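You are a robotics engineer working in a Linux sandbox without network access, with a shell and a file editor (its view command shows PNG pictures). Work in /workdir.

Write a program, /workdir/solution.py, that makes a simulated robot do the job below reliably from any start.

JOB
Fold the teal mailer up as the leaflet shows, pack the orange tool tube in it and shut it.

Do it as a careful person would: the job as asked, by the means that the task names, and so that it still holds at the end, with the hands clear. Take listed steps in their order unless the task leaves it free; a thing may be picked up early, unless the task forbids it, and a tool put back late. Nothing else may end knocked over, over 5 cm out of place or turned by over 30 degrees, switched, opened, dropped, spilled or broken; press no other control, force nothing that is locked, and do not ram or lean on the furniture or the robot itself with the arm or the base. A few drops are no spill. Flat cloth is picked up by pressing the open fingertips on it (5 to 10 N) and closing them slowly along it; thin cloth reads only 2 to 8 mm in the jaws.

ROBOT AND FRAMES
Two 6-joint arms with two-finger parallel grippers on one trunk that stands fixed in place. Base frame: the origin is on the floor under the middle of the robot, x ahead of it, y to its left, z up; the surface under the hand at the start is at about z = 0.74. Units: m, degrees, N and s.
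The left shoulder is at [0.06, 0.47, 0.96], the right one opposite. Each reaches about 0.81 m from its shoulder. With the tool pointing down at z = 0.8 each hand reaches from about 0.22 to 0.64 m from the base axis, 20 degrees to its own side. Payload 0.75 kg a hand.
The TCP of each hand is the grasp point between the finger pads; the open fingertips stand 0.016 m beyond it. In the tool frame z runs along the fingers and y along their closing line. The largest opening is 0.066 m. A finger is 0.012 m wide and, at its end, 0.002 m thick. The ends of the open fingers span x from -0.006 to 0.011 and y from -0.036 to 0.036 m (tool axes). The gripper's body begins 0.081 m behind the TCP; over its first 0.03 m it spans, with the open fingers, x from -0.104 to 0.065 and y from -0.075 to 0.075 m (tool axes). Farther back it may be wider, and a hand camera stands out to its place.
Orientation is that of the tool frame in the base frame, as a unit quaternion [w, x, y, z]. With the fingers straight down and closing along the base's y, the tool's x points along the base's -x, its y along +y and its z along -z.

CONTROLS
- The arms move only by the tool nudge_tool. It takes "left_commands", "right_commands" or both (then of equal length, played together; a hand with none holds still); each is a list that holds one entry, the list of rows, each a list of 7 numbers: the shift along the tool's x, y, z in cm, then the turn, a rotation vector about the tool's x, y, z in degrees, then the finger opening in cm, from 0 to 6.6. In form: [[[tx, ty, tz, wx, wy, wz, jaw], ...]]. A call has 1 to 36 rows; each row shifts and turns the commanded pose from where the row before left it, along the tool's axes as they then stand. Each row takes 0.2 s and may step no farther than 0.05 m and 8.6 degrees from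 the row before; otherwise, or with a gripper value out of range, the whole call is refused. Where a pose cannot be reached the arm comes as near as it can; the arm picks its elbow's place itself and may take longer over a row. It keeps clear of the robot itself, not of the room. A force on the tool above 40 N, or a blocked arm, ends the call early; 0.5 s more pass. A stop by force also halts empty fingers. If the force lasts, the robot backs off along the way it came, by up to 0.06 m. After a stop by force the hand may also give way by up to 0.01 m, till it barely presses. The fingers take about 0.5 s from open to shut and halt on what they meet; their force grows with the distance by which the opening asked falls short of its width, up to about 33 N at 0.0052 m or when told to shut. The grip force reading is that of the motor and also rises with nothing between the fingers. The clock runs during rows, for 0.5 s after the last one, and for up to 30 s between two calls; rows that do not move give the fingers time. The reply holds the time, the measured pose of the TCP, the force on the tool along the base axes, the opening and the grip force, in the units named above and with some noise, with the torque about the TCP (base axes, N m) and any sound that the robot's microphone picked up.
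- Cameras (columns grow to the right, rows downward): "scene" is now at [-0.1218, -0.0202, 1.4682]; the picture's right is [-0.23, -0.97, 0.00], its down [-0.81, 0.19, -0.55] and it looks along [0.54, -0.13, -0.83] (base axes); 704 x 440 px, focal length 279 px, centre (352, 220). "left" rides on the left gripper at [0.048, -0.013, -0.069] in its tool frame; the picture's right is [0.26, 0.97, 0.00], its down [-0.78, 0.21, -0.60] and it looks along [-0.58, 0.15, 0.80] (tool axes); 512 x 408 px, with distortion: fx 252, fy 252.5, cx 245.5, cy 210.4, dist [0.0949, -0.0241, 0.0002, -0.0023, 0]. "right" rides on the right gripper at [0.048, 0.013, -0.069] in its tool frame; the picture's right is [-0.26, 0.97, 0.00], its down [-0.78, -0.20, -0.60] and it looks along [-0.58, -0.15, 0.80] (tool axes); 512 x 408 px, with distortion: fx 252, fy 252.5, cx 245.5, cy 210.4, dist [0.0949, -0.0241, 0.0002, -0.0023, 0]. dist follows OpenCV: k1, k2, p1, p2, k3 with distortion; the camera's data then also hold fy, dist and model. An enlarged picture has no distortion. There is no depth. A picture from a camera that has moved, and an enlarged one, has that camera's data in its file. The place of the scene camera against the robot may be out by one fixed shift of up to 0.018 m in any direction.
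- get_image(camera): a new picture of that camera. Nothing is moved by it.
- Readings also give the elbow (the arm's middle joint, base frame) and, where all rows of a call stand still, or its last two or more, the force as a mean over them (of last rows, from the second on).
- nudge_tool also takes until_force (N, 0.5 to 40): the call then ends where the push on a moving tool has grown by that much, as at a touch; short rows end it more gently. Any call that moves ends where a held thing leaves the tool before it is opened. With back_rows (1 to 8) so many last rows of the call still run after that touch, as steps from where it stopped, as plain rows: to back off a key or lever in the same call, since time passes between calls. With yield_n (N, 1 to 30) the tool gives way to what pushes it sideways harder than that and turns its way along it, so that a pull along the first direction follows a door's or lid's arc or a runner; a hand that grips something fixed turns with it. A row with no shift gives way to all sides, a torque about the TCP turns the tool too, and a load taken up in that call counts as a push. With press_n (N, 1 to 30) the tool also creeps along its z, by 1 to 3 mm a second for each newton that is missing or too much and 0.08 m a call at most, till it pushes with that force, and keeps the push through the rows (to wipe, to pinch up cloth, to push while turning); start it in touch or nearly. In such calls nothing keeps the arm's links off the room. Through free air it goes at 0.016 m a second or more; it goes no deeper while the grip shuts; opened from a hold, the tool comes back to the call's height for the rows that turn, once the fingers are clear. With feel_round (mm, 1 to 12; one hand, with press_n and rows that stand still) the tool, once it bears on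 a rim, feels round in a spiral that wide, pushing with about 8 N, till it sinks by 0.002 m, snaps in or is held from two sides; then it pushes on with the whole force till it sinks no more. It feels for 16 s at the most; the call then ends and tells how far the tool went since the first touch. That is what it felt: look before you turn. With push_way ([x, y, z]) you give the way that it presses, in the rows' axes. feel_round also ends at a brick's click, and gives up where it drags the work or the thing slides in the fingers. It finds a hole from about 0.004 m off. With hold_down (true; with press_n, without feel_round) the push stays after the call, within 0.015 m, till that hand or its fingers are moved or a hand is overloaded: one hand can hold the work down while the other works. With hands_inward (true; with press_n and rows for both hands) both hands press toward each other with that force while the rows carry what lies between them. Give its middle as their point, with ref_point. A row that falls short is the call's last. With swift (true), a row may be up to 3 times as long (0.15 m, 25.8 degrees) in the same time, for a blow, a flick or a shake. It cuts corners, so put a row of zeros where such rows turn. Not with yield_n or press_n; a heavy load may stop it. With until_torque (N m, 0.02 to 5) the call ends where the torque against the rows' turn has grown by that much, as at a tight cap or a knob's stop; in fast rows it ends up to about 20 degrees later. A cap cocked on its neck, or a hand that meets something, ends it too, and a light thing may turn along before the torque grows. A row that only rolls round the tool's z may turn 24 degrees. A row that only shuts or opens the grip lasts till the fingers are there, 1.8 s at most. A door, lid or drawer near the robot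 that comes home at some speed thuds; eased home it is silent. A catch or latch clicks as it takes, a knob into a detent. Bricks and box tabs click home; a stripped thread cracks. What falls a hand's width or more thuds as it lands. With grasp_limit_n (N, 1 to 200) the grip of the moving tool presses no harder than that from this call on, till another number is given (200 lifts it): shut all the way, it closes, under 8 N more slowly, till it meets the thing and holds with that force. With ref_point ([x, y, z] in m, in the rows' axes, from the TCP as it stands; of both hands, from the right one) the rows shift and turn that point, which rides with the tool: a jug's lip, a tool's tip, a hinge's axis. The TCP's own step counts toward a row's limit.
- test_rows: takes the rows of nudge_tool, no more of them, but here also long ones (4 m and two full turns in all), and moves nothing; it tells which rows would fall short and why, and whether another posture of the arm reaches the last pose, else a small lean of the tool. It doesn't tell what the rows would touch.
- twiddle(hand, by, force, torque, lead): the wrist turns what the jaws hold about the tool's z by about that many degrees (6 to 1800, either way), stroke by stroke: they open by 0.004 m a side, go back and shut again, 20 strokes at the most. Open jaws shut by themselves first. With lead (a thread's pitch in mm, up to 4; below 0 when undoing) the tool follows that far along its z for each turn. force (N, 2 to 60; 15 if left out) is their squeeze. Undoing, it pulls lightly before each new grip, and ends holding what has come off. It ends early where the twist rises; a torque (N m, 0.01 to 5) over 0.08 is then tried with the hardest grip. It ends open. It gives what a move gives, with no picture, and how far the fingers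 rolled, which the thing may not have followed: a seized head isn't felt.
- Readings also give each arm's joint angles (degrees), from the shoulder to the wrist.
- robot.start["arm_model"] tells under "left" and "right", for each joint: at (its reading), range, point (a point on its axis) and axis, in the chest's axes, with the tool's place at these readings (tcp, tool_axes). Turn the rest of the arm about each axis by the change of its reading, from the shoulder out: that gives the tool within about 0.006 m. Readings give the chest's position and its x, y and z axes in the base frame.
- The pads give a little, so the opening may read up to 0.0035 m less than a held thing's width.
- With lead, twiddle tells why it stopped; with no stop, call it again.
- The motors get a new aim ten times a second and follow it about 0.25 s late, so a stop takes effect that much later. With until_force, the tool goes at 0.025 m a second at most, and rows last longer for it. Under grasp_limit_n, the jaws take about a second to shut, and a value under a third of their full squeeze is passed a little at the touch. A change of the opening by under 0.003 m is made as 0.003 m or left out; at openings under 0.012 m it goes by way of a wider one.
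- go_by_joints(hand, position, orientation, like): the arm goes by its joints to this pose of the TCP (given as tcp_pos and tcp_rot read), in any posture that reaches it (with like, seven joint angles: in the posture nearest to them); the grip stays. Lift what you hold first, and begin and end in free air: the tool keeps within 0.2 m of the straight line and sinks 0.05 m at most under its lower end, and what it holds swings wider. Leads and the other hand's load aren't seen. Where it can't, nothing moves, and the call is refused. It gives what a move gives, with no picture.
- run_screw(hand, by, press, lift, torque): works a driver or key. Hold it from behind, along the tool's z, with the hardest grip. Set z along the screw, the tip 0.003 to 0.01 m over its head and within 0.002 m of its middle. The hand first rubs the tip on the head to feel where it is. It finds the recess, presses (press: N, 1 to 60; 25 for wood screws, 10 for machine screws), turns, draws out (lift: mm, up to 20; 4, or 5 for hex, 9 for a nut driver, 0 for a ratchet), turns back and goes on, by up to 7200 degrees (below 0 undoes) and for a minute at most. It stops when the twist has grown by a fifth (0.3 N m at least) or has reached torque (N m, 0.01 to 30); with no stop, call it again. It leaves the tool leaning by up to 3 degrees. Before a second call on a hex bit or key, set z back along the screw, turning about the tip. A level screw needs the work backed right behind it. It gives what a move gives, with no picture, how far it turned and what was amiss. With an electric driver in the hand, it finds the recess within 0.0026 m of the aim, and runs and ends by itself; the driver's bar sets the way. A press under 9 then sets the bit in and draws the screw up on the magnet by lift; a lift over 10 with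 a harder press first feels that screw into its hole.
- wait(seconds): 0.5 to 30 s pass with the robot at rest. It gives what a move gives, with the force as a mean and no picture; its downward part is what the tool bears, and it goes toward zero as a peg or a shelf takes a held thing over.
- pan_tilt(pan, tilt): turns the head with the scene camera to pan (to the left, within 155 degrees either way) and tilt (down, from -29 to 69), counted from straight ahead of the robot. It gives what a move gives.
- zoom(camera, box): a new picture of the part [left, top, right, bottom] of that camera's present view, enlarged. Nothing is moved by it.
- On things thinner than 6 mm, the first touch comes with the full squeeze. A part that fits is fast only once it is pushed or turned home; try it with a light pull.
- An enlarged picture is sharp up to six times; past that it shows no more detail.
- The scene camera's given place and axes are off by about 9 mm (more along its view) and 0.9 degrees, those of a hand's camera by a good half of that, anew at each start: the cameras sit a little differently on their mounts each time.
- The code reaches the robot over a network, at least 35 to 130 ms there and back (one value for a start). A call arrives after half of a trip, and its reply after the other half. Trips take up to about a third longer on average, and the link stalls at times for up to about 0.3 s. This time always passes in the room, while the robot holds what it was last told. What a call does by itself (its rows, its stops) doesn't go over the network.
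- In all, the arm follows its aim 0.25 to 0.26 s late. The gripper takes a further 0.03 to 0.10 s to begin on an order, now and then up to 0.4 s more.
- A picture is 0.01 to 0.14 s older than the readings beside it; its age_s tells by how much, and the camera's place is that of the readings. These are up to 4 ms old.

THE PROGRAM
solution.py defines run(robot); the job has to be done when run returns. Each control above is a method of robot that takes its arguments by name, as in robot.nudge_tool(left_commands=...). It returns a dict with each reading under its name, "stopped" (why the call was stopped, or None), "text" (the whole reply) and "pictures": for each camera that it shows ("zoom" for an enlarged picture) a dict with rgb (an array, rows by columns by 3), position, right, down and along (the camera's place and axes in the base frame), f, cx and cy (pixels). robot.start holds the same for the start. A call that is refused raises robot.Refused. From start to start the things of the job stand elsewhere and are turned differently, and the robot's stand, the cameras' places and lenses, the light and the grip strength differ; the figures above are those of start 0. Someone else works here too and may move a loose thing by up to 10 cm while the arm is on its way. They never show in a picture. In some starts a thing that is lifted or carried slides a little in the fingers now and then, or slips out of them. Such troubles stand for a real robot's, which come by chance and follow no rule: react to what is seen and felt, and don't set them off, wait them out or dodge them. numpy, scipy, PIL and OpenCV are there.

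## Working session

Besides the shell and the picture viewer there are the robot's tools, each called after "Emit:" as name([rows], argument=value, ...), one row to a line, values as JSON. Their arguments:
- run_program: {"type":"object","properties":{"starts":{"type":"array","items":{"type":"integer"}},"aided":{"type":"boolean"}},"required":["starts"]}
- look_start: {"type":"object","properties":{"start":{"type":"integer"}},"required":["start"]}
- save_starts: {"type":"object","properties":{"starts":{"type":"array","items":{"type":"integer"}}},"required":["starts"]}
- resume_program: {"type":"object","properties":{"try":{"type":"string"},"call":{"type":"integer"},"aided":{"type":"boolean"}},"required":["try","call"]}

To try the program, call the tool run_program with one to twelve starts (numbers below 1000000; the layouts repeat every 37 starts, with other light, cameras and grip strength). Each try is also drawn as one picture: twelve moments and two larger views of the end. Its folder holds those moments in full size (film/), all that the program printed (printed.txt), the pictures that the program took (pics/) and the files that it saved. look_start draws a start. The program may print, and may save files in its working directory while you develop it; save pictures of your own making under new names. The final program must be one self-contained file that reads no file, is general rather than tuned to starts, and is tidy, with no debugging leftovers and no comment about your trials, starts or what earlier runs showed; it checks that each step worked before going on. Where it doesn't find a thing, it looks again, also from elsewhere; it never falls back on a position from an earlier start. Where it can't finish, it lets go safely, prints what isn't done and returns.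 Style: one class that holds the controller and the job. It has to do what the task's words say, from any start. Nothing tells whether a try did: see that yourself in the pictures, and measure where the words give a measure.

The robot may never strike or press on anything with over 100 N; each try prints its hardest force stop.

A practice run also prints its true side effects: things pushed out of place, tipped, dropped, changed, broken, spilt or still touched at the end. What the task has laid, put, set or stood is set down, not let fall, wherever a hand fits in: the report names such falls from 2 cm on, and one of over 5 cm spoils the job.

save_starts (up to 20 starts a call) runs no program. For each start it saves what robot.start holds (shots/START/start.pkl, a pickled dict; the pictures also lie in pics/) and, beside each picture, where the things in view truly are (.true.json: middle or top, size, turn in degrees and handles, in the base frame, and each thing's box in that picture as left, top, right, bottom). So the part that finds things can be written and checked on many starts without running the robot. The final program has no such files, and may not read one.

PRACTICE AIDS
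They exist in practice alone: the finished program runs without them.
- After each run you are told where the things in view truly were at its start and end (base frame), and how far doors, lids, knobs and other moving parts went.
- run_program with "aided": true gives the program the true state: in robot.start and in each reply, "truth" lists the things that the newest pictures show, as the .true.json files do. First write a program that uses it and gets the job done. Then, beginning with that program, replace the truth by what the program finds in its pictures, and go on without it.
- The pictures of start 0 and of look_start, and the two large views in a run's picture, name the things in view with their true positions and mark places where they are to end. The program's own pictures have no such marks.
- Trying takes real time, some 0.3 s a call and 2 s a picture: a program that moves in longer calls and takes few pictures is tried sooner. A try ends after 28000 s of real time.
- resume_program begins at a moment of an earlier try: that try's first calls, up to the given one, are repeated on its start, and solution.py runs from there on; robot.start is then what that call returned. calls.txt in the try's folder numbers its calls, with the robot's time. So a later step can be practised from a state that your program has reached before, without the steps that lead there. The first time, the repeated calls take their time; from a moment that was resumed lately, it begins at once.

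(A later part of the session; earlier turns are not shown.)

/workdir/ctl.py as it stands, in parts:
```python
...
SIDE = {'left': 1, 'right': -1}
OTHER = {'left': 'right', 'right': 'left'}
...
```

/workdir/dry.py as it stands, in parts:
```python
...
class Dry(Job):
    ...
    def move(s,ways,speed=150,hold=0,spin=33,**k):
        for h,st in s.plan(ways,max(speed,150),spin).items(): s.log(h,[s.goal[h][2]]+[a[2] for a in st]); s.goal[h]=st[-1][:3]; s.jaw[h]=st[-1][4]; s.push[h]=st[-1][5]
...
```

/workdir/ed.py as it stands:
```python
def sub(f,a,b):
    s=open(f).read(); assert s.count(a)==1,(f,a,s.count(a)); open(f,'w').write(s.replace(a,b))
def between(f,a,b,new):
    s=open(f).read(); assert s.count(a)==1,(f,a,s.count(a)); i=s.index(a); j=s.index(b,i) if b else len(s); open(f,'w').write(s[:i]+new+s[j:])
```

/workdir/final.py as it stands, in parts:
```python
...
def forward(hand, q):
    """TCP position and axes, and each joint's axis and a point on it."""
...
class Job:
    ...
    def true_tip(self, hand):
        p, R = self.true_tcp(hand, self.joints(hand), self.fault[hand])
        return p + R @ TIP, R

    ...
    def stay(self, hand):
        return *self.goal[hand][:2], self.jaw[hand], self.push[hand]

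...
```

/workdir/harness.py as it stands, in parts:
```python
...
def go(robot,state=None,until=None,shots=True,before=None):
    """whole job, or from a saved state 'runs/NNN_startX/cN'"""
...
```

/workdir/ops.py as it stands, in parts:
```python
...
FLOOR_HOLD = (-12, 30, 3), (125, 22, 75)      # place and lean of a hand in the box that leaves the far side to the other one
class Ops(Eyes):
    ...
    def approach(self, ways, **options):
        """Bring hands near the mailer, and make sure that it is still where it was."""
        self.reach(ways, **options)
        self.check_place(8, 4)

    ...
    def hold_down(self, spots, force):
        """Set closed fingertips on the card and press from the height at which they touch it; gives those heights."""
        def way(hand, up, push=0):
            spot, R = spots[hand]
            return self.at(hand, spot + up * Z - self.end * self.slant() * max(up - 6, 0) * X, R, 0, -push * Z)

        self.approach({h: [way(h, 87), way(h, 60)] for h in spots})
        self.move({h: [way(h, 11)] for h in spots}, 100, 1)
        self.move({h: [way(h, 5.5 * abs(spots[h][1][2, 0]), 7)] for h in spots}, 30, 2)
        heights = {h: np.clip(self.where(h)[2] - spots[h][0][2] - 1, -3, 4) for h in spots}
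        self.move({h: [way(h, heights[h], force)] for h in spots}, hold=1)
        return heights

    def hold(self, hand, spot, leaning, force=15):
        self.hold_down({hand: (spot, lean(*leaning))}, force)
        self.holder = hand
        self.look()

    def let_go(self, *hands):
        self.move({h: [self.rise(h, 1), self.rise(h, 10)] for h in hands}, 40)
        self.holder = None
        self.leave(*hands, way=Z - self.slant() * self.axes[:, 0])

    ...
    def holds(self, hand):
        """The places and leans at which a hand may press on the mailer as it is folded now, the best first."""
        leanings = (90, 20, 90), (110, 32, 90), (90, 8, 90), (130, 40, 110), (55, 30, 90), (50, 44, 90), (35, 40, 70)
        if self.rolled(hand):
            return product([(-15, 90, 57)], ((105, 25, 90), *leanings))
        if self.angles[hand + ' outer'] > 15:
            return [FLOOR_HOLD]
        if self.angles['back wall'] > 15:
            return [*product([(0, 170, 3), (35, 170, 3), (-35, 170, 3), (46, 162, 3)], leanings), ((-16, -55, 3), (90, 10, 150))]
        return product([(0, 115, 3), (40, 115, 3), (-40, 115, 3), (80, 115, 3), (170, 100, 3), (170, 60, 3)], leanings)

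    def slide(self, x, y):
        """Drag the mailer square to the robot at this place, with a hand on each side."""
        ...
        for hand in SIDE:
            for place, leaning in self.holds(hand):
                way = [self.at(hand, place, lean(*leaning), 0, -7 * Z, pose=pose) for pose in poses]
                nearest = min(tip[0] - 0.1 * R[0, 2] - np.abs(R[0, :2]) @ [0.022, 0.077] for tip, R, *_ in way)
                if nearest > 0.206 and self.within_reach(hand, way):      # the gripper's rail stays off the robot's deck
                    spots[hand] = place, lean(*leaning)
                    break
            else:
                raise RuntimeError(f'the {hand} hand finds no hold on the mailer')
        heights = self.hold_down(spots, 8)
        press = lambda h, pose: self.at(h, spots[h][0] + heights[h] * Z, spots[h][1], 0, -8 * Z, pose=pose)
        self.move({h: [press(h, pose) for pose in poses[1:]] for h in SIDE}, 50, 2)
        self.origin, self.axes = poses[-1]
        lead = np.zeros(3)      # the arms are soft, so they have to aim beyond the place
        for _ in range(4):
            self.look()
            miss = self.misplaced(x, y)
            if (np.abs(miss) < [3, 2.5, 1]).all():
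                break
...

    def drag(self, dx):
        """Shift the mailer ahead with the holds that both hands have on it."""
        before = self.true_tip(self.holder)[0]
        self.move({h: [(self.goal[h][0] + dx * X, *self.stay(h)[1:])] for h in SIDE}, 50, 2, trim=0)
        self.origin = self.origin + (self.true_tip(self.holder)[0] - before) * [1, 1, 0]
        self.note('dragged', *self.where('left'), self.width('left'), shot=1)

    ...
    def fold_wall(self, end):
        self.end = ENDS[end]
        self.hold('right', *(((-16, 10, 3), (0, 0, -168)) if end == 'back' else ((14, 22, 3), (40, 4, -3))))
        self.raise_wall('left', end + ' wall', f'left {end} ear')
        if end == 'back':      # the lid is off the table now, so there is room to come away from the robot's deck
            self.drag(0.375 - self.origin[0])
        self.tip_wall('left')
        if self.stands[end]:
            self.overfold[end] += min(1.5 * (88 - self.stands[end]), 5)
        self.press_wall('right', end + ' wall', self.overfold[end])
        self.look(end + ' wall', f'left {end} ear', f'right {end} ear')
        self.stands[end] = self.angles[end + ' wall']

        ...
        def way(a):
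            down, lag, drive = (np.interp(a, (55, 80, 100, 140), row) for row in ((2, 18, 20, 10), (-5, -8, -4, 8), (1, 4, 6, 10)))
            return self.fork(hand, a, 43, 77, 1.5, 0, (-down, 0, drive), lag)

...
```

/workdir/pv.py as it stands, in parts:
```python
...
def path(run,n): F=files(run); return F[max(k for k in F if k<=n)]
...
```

View /workdir/m.png

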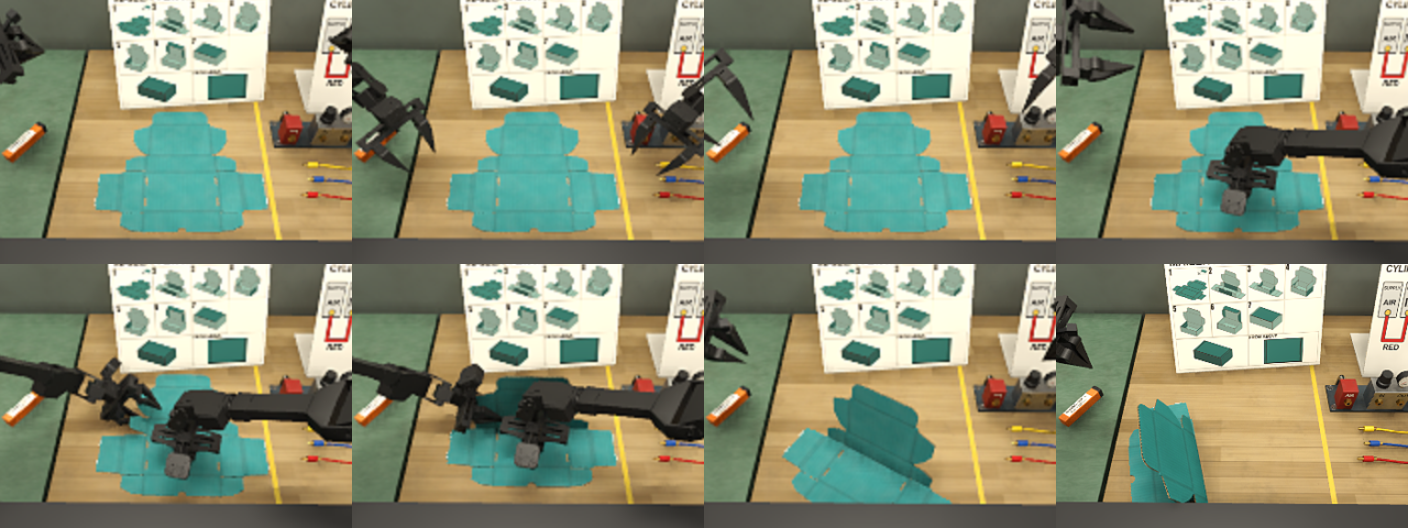

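```bash
cd /workdir && python3 - <<'E'
from ed import *
sub('ops.py',"""        self.approach({h: [way(h, 87), way(h, 60)] for h in spots})
""","""        self.approach({h: [way(h, 240 if spots[h][0][1] < 0 else 87), way(h, 60)] for h in spots})      # over the lid to the far half
""")
E
cat > t72.py <<'E'
from dry import *
s=Dry(0.278,0.045,-30,{k:np.zeros(18) for k in SIDE}); s.angles['back wall']=80; s.holder=None
s.slide(0.42,0)
for f,h,q in s.rec[2:8]: print(f,h,q[0].round(),q[-1].round(),(forward(h,np.radians(q[0]))[0]).round(2))
E
OMP_NUM_THREADS=1 python3 t72.py
```

```text
Traceback (most recent call last):
  File "/workdir/t72.py", line 3, in <module>
    s.slide(0.42,0)
    ~~~~~~~^^^^^^^^
  File "/workdir/ops.py", line 98, in slide
    heights = self.hold_down(spots, 8)
  File "/workdir/ops.py", line 31, in hold_down
    self.approach({h: [way(h, 240 if spots[h][0][1] < 0 else 87), way(h, 60)] for h in spots})      # over the lid to the far half
    ~~~~~~~~~~~~~^^^^^^^^^^^^^^^^^^^^^^^^^^^^^^^^^^^^^^^^^^^^^^^^^^^^^^^^^^^^^^^^^^^^^^^^^^^^^
  File "/workdir/ops.py", line 12, in approach
    self.reach(ways, **options)
    ~~~~~~~~~~^^^^^^^^^^^^^^^^^
  File "/workdir/ctl.py", line 285, in reach
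    q = self.solve(h, *point[:2], q)
  File "/workdir/ctl.py", line 120, in solve
    raise RuntimeError(f'the {hand} hand cannot reach {tip.round(3)}')
RuntimeError: the right hand cannot reach [0.231 0.136 0.983]
```

Emit:
resume_program(try="070_start46", call=151, aided=true)

```text
start 46: the program ran to its end; ended at 255 s after 46 calls; force stops 0; side effects: none; picture: runs/072_start46/film.png
truly, at the start (base frame, m): teal mailer middle [0.313, 0.0, 0.741], turned -81.0 degrees; orange tool tube middle [0.516, 0.224, 0.753], turned -32.0 degrees; teal mailer inside top [0.317, 0.001, 0.743], turned -81.0 degrees; teal mailer right front ear middle [0.25, -0.126, 0.741], turned to -0.0 degrees (shut 90.0, open 0.0); teal mailer right outer wall middle [0.331, -0.119, 0.741], turned to -0.0 degrees (shut 90.0, open 0.0); teal mailer front wall middle [0.231, -0.013, 0.741], turned to 0.0 degrees (shut 90.0, open 0.0); teal mailer right wall top middle [0.336, -0.148, 0.741], turned to 0.0 degrees (shut 90.0, open 0.0); teal mailer right inner wall middle [0.341, -0.177, 0.741], turned to 0.0 degrees (shut 90.0, open 0.0); teal mailer right back ear middle [0.411, -0.101, 0.741], turned to 0.0 degrees (shut 90.0, open 0.0); teal mailer back wall middle [0.395, 0.013, 0.741], turned to -0.0 degrees (shut 90.0, open 0.0); teal mailer left front ear middle [0.214, 0.101, 0.741], turned to -0.0 degrees (shut 90.0, open 0.0); teal mailer left outer wall middle [0.294, 0.119, 0.741], turned to -0.0 degrees (shut 90.0, open 0.0); teal mailer left back ear middle [0.376, 0.126, 0.741], turned to 0.0 degrees (shut 90.0, open 0.0); teal mailer left lid wing middle [0.461, 0.126, 0.741], turned to 0.0 degrees (shut 90.0, open 0.0); teal mailer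 right lid wing middle [0.492, -0.074, 0.741], turned to 0.0 degrees (shut 90.0, open 0.0); teal mailer left inner wall middle [0.285, 0.177, 0.741], turned to 0.0 degrees (shut 90.0, open 0.0)
truly, at the end (base frame, m): teal mailer middle [0.278, 0.045, 0.741], turned -120.0 degrees; orange tool tube middle [0.488, 0.407, 0.753], turned -31.0 degrees; teal mailer inside top [0.282, 0.043, 0.743], turned -120.0 degrees; teal mailer left lid wing middle [0.394, 0.094, 0.849], turned to -0.5 degrees (shut 90.0, open 0.0); yellow hose plug middle [0.424, -0.339, 0.747], turned 0.0 degrees; blue hose plug middle [0.379, -0.344, 0.747], turned 0.0 degrees; red hose plug middle [0.334, -0.319, 0.747], turned 0.0 degrees; teal mailer left inner wall middle [0.369, 0.199, 0.742], turned to -0.0 degrees (shut 90.0, open 0.0); teal mailer left wall top middle [0.354, 0.174, 0.742], turned to 0.9 degrees (shut 90.0, open 0.0); teal mailer left back ear middle [0.388, 0.113, 0.767], turned to 3.1 degrees (shut 90.0, open 0.0); teal mailer tuck flap middle [0.353, 0.001, 0.925], turned to -0.0 degrees (shut 90.0, open 0.0); teal mailer left outer wall middle [0.339, 0.148, 0.742], turned to 0.2 degrees (shut 90.0, open 0.0); green hose plug middle [0.289, -0.449, 0.747], turned 0.0 degrees; teal mailer right lid wing middle [0.292, -0.08, 0.849], turned to 0.0 degrees (shut 90.0, open 0.0); teal mailer left front ear middle [0.266, 0.185, 0.742], turned to 0.1 degrees (shut 90.0, open 0.0); teal mailer lid middle [0.343, 0.007, 0.848], turned to 0.9 degrees (shut 90.0, open 0.0)
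truly, parts that move: teal mailer right front ear turns from 90 (shut) to 0 (open) degrees: -0 at the start, -0 to -0 on the way, -0 at the end; teal mailer right outer wall turns from 90 (shut) to 0 (open) degrees: -0 at the start, -0 to -0 on the way, -0 at the end; teal mailer front wall turns from 90 (shut) to 0 (open) degrees: 0 at the start, 0 to 0 on the way, 0 at the end; teal mailer right wall top turns from 90 (shut) to 0 (open) degrees: 0 at the start, 0 to 0.3 on the way, 0.3 at the end; teal mailer right inner wall turns from 90 (shut) to 0 (open) degrees: 0 at the start, 0 to 0 on the way, -0 at the end; teal mailer right back ear turns from 90 (shut) to 0 (open) degrees: 0 at the start, -0.7 to 0 on the way, -0.7 at the end; teal mailer back wall turns from 90 (shut) to 0 (open) degrees: -0 at the start, -0 to 79.9 on the way, 79.9 at the end; teal mailer left front ear turns from 90 (shut) to 0 (open) degrees: -0 at the start, -0 to 0.1 on the way, 0.1 at the end
While trying to slide the mailer: the right hand cannot reach [0.231 0.14  0.983]
While trying to slide the mailer: the right hand cannot reach [0.232 0.14  0.983]
While trying to slide the mailer: the right hand cannot reach [0.232 0.14  0.983]
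While trying to slide the mailer: the right hand cannot reach [0.232 0.14  0.983]
While trying to slide the mailer: the right hand cannot reach [0.232 0.14  0.983]
While trying to slide the mailer: the right hand cannot reach [0.232 0.14  0.983]
While trying to slide the mailer: the right hand cannot reach [0.232 0.14  0.983]
While trying to slide the mailer: the right hand cannot reach [0.232 0.14  0.983]
While trying to slide the mailer: the right hand cannot reach [0.232 0.14  0.983]
While trying to slide the mailer: the right hand cannot reach [0.232 0.14  0.983]
While trying to slide the mailer: the right hand cannot reach [0.232 0.14  0.983]
While trying to slide the mailer: the right hand cannot reach [0.232 0.14  0.983]
While trying to slide the mailer: the right hand cannot reach [0.232 0.14  0.983]
While trying to slide the mailer: the right hand cannot reach [0.232 0.14  0.983]
While trying to slide the mailer: the right hand cannot reach [0.232 0.14  0.983]
FAILED could not slide the mailer
{'slide the mailer': 17}
```

```bash
cd /workdir && python3 - <<'E'
from ed import *
sub('ops.py',"""        self.approach({h: [way(h, 240 if spots[h][0][1] < 0 else 87), way(h, 60)] for h in spots})      # over the lid to the far half
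""","""        self.approach({h: [way(h, 87), way(h, 60)] for h in spots})
""")
sub('ops.py',"""            return [*product([(0, 170, 3), (35, 170, 3), (-35, 170, 3), (46, 162, 3)], leanings), ((-16, -55, 3), (90, 10, 150))]
""","""            return product([(0, 170, 3), (35, 170, 3), (-35, 170, 3), (46, 162, 3)], leanings)
""")
sub('ops.py',"""            else:
                raise RuntimeError(f'the {hand} hand finds no hold on the mailer')
""","""            else:
                return self.tug(OTHER[hand], np.clip(x - start[0], -0.07, 0.07))
""")
sub('ops.py',"""    def drag(self, dx):
        \"\"\"Shift the mailer ahead with the holds that both hands have on it.\"\"\"
        before = self.true_tip(self.holder)[0]
        self.move({h: [(self.goal[h][0] + dx * X, *self.stay(h)[1:])] for h in SIDE}, 50, 2, trim=0)
""","""    def tug(self, hand, dx):
        \"\"\"Shift the mailer with one hand, where the other one finds no hold on it.\"\"\"
        self.hold(hand, (-12, 60, 3), FLOOR_HOLD[1], 8)
        self.drag(dx, hand)
        self.let_go(hand)

    def drag(self, dx, *hands):
        \"\"\"Shift the mailer ahead with the holds that these hands have on it.\"\"\"
        before = self.true_tip(self.holder)[0]
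        self.move({h: [(self.goal[h][0] + dx * X, *self.stay(h)[1:])] for h in hands}, 50, 2, trim=0)
""")
sub('ops.py',"self.drag(0.375 - self.origin[0])","self.drag(0.375 - self.origin[0], *SIDE)")
E
cat > t72.py <<'E'
from dry import *
for x,y,h in ((0.278,0.045,-30),(0.25,0,-25),(0.25,0,30),(0.262,-0.03,40),(0.24,0.03,-40)):
    s=Dry(x,y,h,{k:np.zeros(18) for k in SIDE}); s.angles['back wall']=80; s.holder=None
    try: s.slide(0.42,0)
    except RuntimeError as e: print(e)
    print(x,h,{(f,h) for f,h,q in s.rec[2:]},s.origin.round(3),[ (np.vstack([q for f,hh,q in s.rec[2:]]).min(0)).round(),(np.vstack([q for f,hh,q in s.rec[2:]]).max(0)).round()])
E
OMP_NUM_THREADS=1 python3 t72.py
```

```text
0.278 -30 {('hold', 'left'), ('tug', 'left'), ('drag', 'left')} [0.348 0.045 0.74 ] [array([-52.,  -5., 105., -39.,  20., -78.]), array([-15.,  35., 124., -22.,  35., -60.])]
0.25 -25 {('hold', 'left'), ('tug', 'left'), ('drag', 'left')} [0.32 0.   0.74] [array([ -62.,   -6.,  103.,  -27.,   17., -102.]), array([-15.,  36., 125., -11.,  32., -78.])]
0.25 30 {('tug', 'right'), ('hold', 'right'), ('drag', 'right')} [ 0.32 -0.    0.74] [array([ 15.,  -6., 101.,  16.,  19.,  71.]), array([ 60.,  37., 123.,  31.,  35.,  91.])]
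0.262 40 {('tug', 'right'), ('hold', 'right'), ('drag', 'right')} [ 0.332 -0.03   0.74 ] [array([15., -5., 99., 24., 25., 53.]), array([ 52.,  38., 121.,  38.,  40.,  67.])]
0.24 -40 {('hold', 'left'), ('tug', 'left'), ('drag', 'left')} [0.31 0.03 0.74] [array([-55.,  -6., 104., -40.,  23., -70.]), array([-15.,  36., 123., -24.,  38., -53.])]
```

```bash
cd /workdir && cat > solution.py <<'E'
import sys; sys.path.insert(0,'/workdir')
from harness import *
def run(robot):
    go(robot,state='runs/070_start46/c151',until=lambda s,n:n.startswith('fold'))
E
```

```text
(no output)
```

Emit:
resume_program(try="070_start46", call=151, aided=true)

```text
start 46: the program ran to its end; ended at 877 s after 460 calls; force stops 3, the hardest at 48 N; side effects: none; picture: runs/073_start46/film.png
truly, at the start (base frame, m): teal mailer middle [0.313, 0.0, 0.741], turned -81.0 degrees; orange tool tube middle [0.516, 0.224, 0.753], turned -32.0 degrees; teal mailer inside top [0.317, 0.001, 0.743], turned -81.0 degrees; teal mailer right front ear middle [0.25, -0.126, 0.741], turned to -0.0 degrees (shut 90.0, open 0.0); teal mailer right outer wall middle [0.331, -0.119, 0.741], turned to -0.0 degrees (shut 90.0, open 0.0); teal mailer front wall middle [0.231, -0.013, 0.741], turned to 0.0 degrees (shut 90.0, open 0.0); teal mailer right wall top middle [0.336, -0.148, 0.741], turned to 0.0 degrees (shut 90.0, open 0.0); teal mailer right inner wall middle [0.341, -0.177, 0.741], turned to 0.0 degrees (shut 90.0, open 0.0); teal mailer right back ear middle [0.411, -0.101, 0.741], turned to 0.0 degrees (shut 90.0, open 0.0); teal mailer back wall middle [0.395, 0.013, 0.741], turned to -0.0 degrees (shut 90.0, open 0.0); teal mailer left front ear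 middle [0.214, 0.101, 0.741], turned to -0.0 degrees (shut 90.0, open 0.0); teal mailer left outer wall middle [0.294, 0.119, 0.741], turned to -0.0 degrees (shut 90.0, open 0.0); teal mailer left back ear middle [0.376, 0.126, 0.741], turned to 0.0 degrees (shut 90.0, open 0.0); teal mailer left lid wing middle [0.461, 0.126, 0.741], turned to 0.0 degrees (shut 90.0, open 0.0); teal mailer right lid wing middle [0.492, -0.074, 0.741], turned to 0.0 degrees (shut 90.0, open 0.0); teal mailer left inner wall middle [0.285, 0.177, 0.741], turned to 0.0 degrees (shut 90.0, open 0.0)
truly, at the end (base frame, m): teal mailer middle [0.385, 0.037, 0.742], turned -90.0 degrees; orange tool tube middle [0.488, 0.407, 0.753], turned -31.0 degrees; teal mailer inside top [0.389, 0.037, 0.743], turned -90.0 degrees; teal mailer left lid wing middle [0.468, 0.138, 0.847], turned to -1.3 degrees (shut 90.0, open 0.0); teal mailer tuck flap middle [0.486, 0.036, 0.922], turned to 0.0 degrees (shut 90.0, open 0.0); yellow hose plug middle [0.424, -0.339, 0.747], turned 0.0 degrees; teal mailer left back ear middle [0.454, 0.151, 0.765], turned to -13.8 degrees (shut 90.0, open 0.0); teal mailer lid middle [0.467, 0.037, 0.846], turned to -0.4 degrees (shut 90.0, open 0.0); teal mailer right lid wing middle [0.467, -0.065, 0.848], turned to 0.0 degrees (shut 90.0, open 0.0); blue hose plug middle [0.379, -0.344, 0.747], turned 0.0 degrees; teal mailer left inner wall middle [0.386, 0.216, 0.741], turned to 0.1 degrees (shut 90.0, open 0.0); teal mailer left wall top middle [0.386, 0.187, 0.742], turned to -0.1 degrees (shut 90.0, open 0.0); red hose plug middle [0.334, -0.319, 0.747], turned 0.0 degrees; teal mailer left outer wall middle [0.386, 0.157, 0.742], turned to 0.0 degrees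 (shut 90.0, open 0.0); teal mailer left front ear middle [0.324, 0.151, 0.767], turned to -9.4 degrees (shut 90.0, open 0.0); teal mailer right inner wall middle [0.385, -0.142, 0.742], turned to 0.1 degrees (shut 90.0, open 0.0)
truly, parts that move: teal mailer right front ear turns from 90 (shut) to 0 (open) degrees: -0 at the start, -27.8 to 0.6 on the way, -13 at the end; teal mailer right outer wall turns from 90 (shut) to 0 (open) degrees: -0 at the start, -0.1 to 0.6 on the way, 0 at the end; teal mailer front wall turns from 90 (shut) to 0 (open) degrees: 0 at the start, 0 to 148.3 on the way, 88.1 at the end; teal mailer right wall top turns from 90 (shut) to 0 (open) degrees: 0 at the start, -0.5 to 0.3 on the way, -0.1 at the end; teal mailer right inner wall turns from 90 (shut) to 0 (open) degrees: 0 at the start, 0 to 0.5 on the way, 0.1 at the end; teal mailer right back ear turns from 90 (shut) to 0 (open) degrees: 0 at the start, -34.5 to 0.6 on the way, -15.9 at the end; teal mailer back wall turns from 90 (shut) to 0 (open) degrees: -0 at the start, -0 to 149.6 on the way, 76.6 at the end; teal mailer left front ear turns from 90 (shut) to 0 (open) degrees: -0 at the start, -27.8 to 35.5 on the way, -9.4 at the end
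While trying to raise the back wall: the mailer is not to be seen
While trying to slide the mailer: stopped in row 4 (right hand): the force on the tool passed its limit at 40 N (the readings are from after the stop); the commanded pose is now the measured one
While trying to raise the back wall: the mailer has been moved
While trying to slide the mailer: stopped in row 3 (right hand): the force on the tool passed its limit at 48 N (the readings are from after the stop); the commanded pose is now the measured one
While trying to raise the back wall: the mailer is not to be seen
While trying to slide the mailer: stopped in row 2 (right hand): the force on the tool passed its limit at 45 N (the readings are from after the stop); the commanded pose is now the measured one
until 611
{'slide the mailer': 12, 'raise the back wall': 5}
```

```bash
cd /workdir; grep -E 'STEP|dragged|tipped|both|handed|pressed|FORCE|STOP|REFUSED|look' runs/073_start46/log.txt | awk '/look/{l=$0; next} /STEP|both/{print l} {print}' | cut -c1-165
```

```text
#152 0s STEP slide the mailer 
#161 242s dragged -15.4 60.9 6.3 0.0 | bw=72 lbe=3 | M[ -2 -10   0] -1 t0 lerr[-4 -6  1]
#164 246s look 339 40 -33 sh0.92 n257 M[ 1 -4 -1] -0 t0 | bw=72?
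#165 246s STEP slide the mailer 
#182 272s look 345 1 0 sh0.92 n295 M[-1 -4  1] -0 t0 | bw=71?
#183 272s STEP raise the back wall 
#200 299s dragged 81.4 70.9 39.6 2.7 | bw=63 lbe=3 | M[ 2 -5  0] -2 t0 lerr[-6 -2  1] rerr[-11   4   1]
#206 311s tipped 25.9 79.6 32.7 2.4
#207 311s look 358 10 -4 sh0.84 n191 M[ 0 -4 -1] -0 t0 | bw=131 l=-6(-1) t=-8(-0)
#211 319s both 26.4 23.4 33.7 | bw=138 lbe=-3 rbe=-3 | M[-2 -3  0] -2 t0 rerr[ 3 -1  5]
#213 322s handed 15.4 23.4 26.5 | bw=138 lbe=-6 rbe=-6 | M[-19   2   0] -6 t0 rerr[-6 -1  1]
#220 329s pressed 12.0 14.4 47.6 25.5 18.6 | bw=136 lbe=-4 rbe=-4 | M[ 1 -3  0] 0 t0 rerr[ 6 -6 -5]
#227 337s look 276 29 -25 sh0.90 n160 M[ 2 -2  0] -0 t0 | bw=80?
#228 337s STEP slide the mailer 
#237 351s dragged -13.4 61.3 6.6 0.0 | bw=73 | M[ -2 -10   0] -2 t0 lerr[-5 -6  1]
#240 356s look 337 20 -27 sh0.92 n256 M[ 1 -3 -1] -1 t0 | bw=73?
#241 356s STEP slide the mailer 
STOP #255 stopped in row 4 (right hand): the force on the tool passed its limit at 40 N (the readings are from after the stop); the commanded pose is now the me
#260 386s look 347 5 -2 sh0.93 n296 M[-1 -4  1] -0 t0 | bw=72?
#261 386s STEP raise the back wall 
#279 414s dragged 80.4 70.7 39.0 2.7 | bw=63 | M[ 1 -5  0] -2 t0 lerr[-7 -3  0] rerr[-9  3  1]
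#285 427s tipped 25.7 79.5 32.5 2.2
#286 427s look 357 13 -6 sh0.82 n195 M[ 0 -3  0] -0 t0 | bw=131 l=-6(-1) t=-8(-0)
#290 435s both 28.4 21.7 32.6 | bw=138 lbe=-3 rbe=-4 | M[-1 -3  0] -1 t0 rerr[5 0 4]
#292 437s handed 13.8 26.3 18.5 | bw=135 | M[-29   2   0] -9 t0 rerr[-7 -4 -7]
#299 447s look 302 22 -25 sh0.91 n166 M[ 2 -3  0] -0 t0 | bw=79
#300 447s STEP slide the mailer 
#308 464s FORCE r [-22  -4  22]
STOP #310 stopped in row 3 (right hand): the force on the tool passed its limit at 48 N (the readings are from after the stop); the commanded pose is now the me
#315 474s look 342 5 -4 sh0.92 n300 M[ 0 -3  1] 0 t0 | bw=75?
#316 474s STEP slide the mailer 
#331 494s look 347 1 -1 sh0.92 n293 M[-1 -3  1] -0 t0 | bw=75?
#332 494s STEP raise the back wall 
#349 521s dragged 81.3 69.1 39.6 2.7 | bw=63 lbe=3 | M[ 2 -6  0] -2 t0 lerr[-5 -3  1] rerr[-9  3  1]
#355 534s tipped 26.2 77.7 32.8 2.4
#356 534s look 361 12 -4 sh0.69 n238 M[ 0 -4 -1] 0 t0 | bw=126(133) rbe=-5(-1) rw=-4(0)
#360 542s both 27.1 23.1 33.2 | bw=138 lbe=-3 rbe=-3 | M[-2 -4  0] -3 t0 rerr[ 4 -1  4]
#362 545s handed 15.6 22.7 28.4 | bw=140 lbe=-9 rbe=-8 | M[-15   0   0] -6 t0 rerr[-5 -1  2]
#374 557s look 277 32 -24 sh0.89 n143 M[ 3 -3  0] 0 t0 | bw=81?
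#375 557s STEP slide the mailer 
#383 576s FORCE r [-35  -3  20]
STOP #385 stopped in row 2 (right hand): the force on the tool passed its limit at 45 N (the readings are from after the stop); the commanded pose is now the me
#390 587s look 333 9 -3 sh0.91 n274 M[ 0 -4  1] -0 t0 | bw=77?
#391 587s STEP slide the mailer 
#406 606s look 346 1 -0 sh0.92 n292 M[-1 -3  1] 0 t0 | bw=78?
#407 606s STEP raise the back wall 
#425 634s dragged 80.7 69.5 38.8 2.7 | bw=63 | M[ 1 -6  0] -3 t0 lerr[-6 -4  0] rerr[-9  3  1]
#431 646s tipped 26.0 78.9 32.0 2.2
#434 646s look 359 12 -4 sh0.80 n268 M[ 0 -4  0] -0 t0 | bw=132
#438 655s both 24.7 20.8 35.2 | bw=138 lbe=-4 rbe=-3 | M[-2 -3  0] -2 t0 rerr[1 1 6]
#440 658s handed 16.5 21.4 29.8 | bw=141 lbe=-12 rbe=-11 | M[-11  -1   0] -4 t0 rerr[-5  1  4]
#445 664s pressed 12.0 5.8 31.4 22.6 27.5 | bw=144 lbe=-17 rbe=-16 | M[ 1 -3  0] 0 t0 rerr[ 7 -2  4]
#448 666s pressed 16.5 5.2 31.2 22.6 27.2 | bw=144 lbe=-18 rbe=-17 | M[ 1 -3  0] 0 t0 rerr[ 6 -3  4]
#451 669s pressed 21.0 3.6 30.8 22.9 26.2 | bw=145 lbe=-21 rbe=-21 | M[ 1 -3  0] -1 t0 rerr[ 5 -4  3]
#454 671s pressed 24.2 1.8 30.2 22.9 25.3 | bw=147 lbe=-25 rbe=-25 | M[ 1 -3  0] -1 t0 rerr[ 4 -4  2]
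#457 673s pressed 25.8 -0.2 29.4 23.0 24.4 | bw=149 lbe=-29 rbe=-29 | M[ 1 -3  0] -1 t0 rerr[ 3 -4  1]
#460 675s pressed 25.7 -0.8 29.1 23.1 24.1 | bw=149 lbe=-31 rbe=-31 | M[ 1 -3  0] -1 t0 rerr[ 3 -4  1]
#463 677s pressed 25.0 -1.1 29.2 23.0 23.9 | bw=149 lbe=-33 rbe=-33 | M[ 1 -3  0] -1 t0 rerr[ 3 -5  0]
#466 680s pressed 24.0 -1.1 29.2 23.0 23.9 | bw=150 lbe=-34 rbe=-34 | M[ 0 -3  0] -1 t0 rerr[ 3 -5  0]
#471 687s look 330 14 -10 sh0.90 n284 M[ 0 -3  0] 0 t0 | bw=89 lbe=-16? rbe=-18(-16)
#472 687s STEP slide the mailer 
#487 714s look 420 -1 -0 sh0.90 n309 M[-2 -3  0] 0 t0 | bw=87? lbe=-16(-14) rbe=-18(-16)
#488 714s STEP raise the front wall 
#529 783s tipped 26.4 77.6 37.9 2.7 lerr[0 0 6]
#533 790s FORCE r [-19  -6  24]
#530 783s look 428 2 2 sh0.87 n257 M[-2 -3 -1] 0 t0 | fw=130(127) bw=84 lfe=13(1) lbe=-13 lw=-4(-1) rbe=-18?
#534 790s both 30.1 15.0 38.5 | bw=84 fw=134 lbe=-14 rbe=-16 | M[-2 -3  0] 0 t0 lerr[4 1 5] rerr[-7  7 10]
#536 792s handed 20.4 23.2 23.2 | bw=76 fw=142 lbe=-14 lfe=-10 rbe=-16 rfe=-10 | M[17 -7  0] 2 t0
#541 798s pressed 12.0 10.5 46.7 19.3 17.4 | bw=76 fw=144 lbe=-14 lfe=-17 rbe=-16 rfe=-16 | M[-2 -4  0] 0 t0 rerr[-8  2 -5]
#544 800s pressed 16.5 9.9 46.6 19.3 17.2 | bw=76 fw=144 lbe=-14 lfe=-18 rbe=-16 rfe=-17 | M[-2 -4  0] 0 t0 rerr[-8  2 -6]
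#547 802s pressed 21.0 9.5 46.7 19.4 17.0 | bw=76 fw=145 lbe=-14 lfe=-19 rbe=-16 rfe=-18 | M[-2 -4  0] 0 t0 rerr[-8  2 -6]
#550 804s pressed 25.5 8.2 47.5 19.7 15.9 | bw=76 fw=146 lbe=-14 lfe=-21 rbe=-16 rfe=-21 | M[-2 -4  0] 0 t0 rerr[-9  1 -7]
#553 807s pressed 27.0 7.4 47.7 19.9 15.4 | bw=76 fw=146 lbe=-14 lfe=-23 rbe=-16 rfe=-23 | M[-3 -4  0] 0 t0 rerr[-9  1 -7]
#556 809s pressed 27.0 6.7 47.9 20.1 15.0 | bw=76 fw=147 lbe=-14 lfe=-25 rbe=-16 rfe=-25 | M[-2 -4  0] 0 t0 rerr[-9  1 -8]
#559 811s pressed 27.0 6.6 48.2 20.3 14.8 | bw=76 fw=148 lbe=-14 lfe=-26 rbe=-16 rfe=-26 | M[-2 -4  0] 0 t0 rerr[-9  1 -8]
#562 813s pressed 27.0 5.7 48.0 20.3 14.5 | bw=76 fw=148 lbe=-14 lfe=-28 rbe=-16 rfe=-28 | M[-2 -4  0] -0 t0 rerr[-9  1 -8]
#565 815s pressed 27.0 5.5 48.1 20.3 14.4 | bw=76 fw=148 lbe=-14 lfe=-28 rbe=-16 rfe=-28 | M[-2 -4  0] -0 t0 rerr[-9  1 -8]
#568 818s pressed 27.0 5.1 48.1 20.3 14.3 | bw=76 fw=148 lbe=-14 lfe=-28 rbe=-16 rfe=-28 | M[-2 -4  0] -0 t0 rerr[-9  1 -8]
#573 826s look 492 -6 0 sh0.89 n410 M[-3 -3 -1] -0 t0 | fw=87? bw=78? lfe=-10 lbe=-15? rfe=-13 rbe=-17
#574 826s STEP slide the mailer 
#594 858s look 402 42 -0 sh0.89 n304 M[-1 -4 -1] 0 t0 | fw=56? bw=77? lfe=-8 lbe=-16(-14) rfe=-12? rbe=-18?
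#595 858s STEP slide the mailer 
```

```bash
cd /workdir && ls && wc -l ctl.py see.py ops.py job.py
```

```text
__pycache__
a.txt
b.txt
build.py
c.txt
cal.pkl
cal2.pkl
cal3.pkl
cal4.pkl
cam18.pkl
cand.pkl
clr.py
core.py
ctl.py
ctl_v2.py
ctl_v3.py
ctl_v5.py
ctl_v6.py
dev.py
dry.py
dv.py
ed.py
final.py
flat.png
harness.py
harness_v1.py
job.py
job_v4.py
job_v5.py
job_v6.py
kin.py
last.sh
lg.sh
m.png
m1.py
m2.png
m2.py
mock.py
mont.py
o.txt
ops.py
ops_v1.py
ops_v2.py
ops_v3.py
ops_v4.py
ops_v5.py
ops_v6.py
ops_v7.py
ops_v8.py
pics
plot.py
pv.py
runs
see.py
see_v3.py
see_v5.py
see_v6.py
shots
sides.py
solution.py
st.sh
start0
stub.py
t1.py
t10.py
t11.py
t12.py
t13.py
t2.py
t20.py
t21.py
t22.py
t23.py
t24.py
t25.py
t26.py
t3.py
t4.py
t5.py
t6.py
t69.py
t7.py
t70.py
t71.py
t72.py
t8.py
t9.py
v1.py
v10.py
v11.py
v12.py
v13.py
v14.py
v15.py
v2.py
v3.py
v4.py
v5.py
v6.py
v7.py
v8.py
v9.py
views.pkl
vis.py
  311 ctl.py
  490 see.py
  577 ops.py
  113 job.py
 1491 total
```

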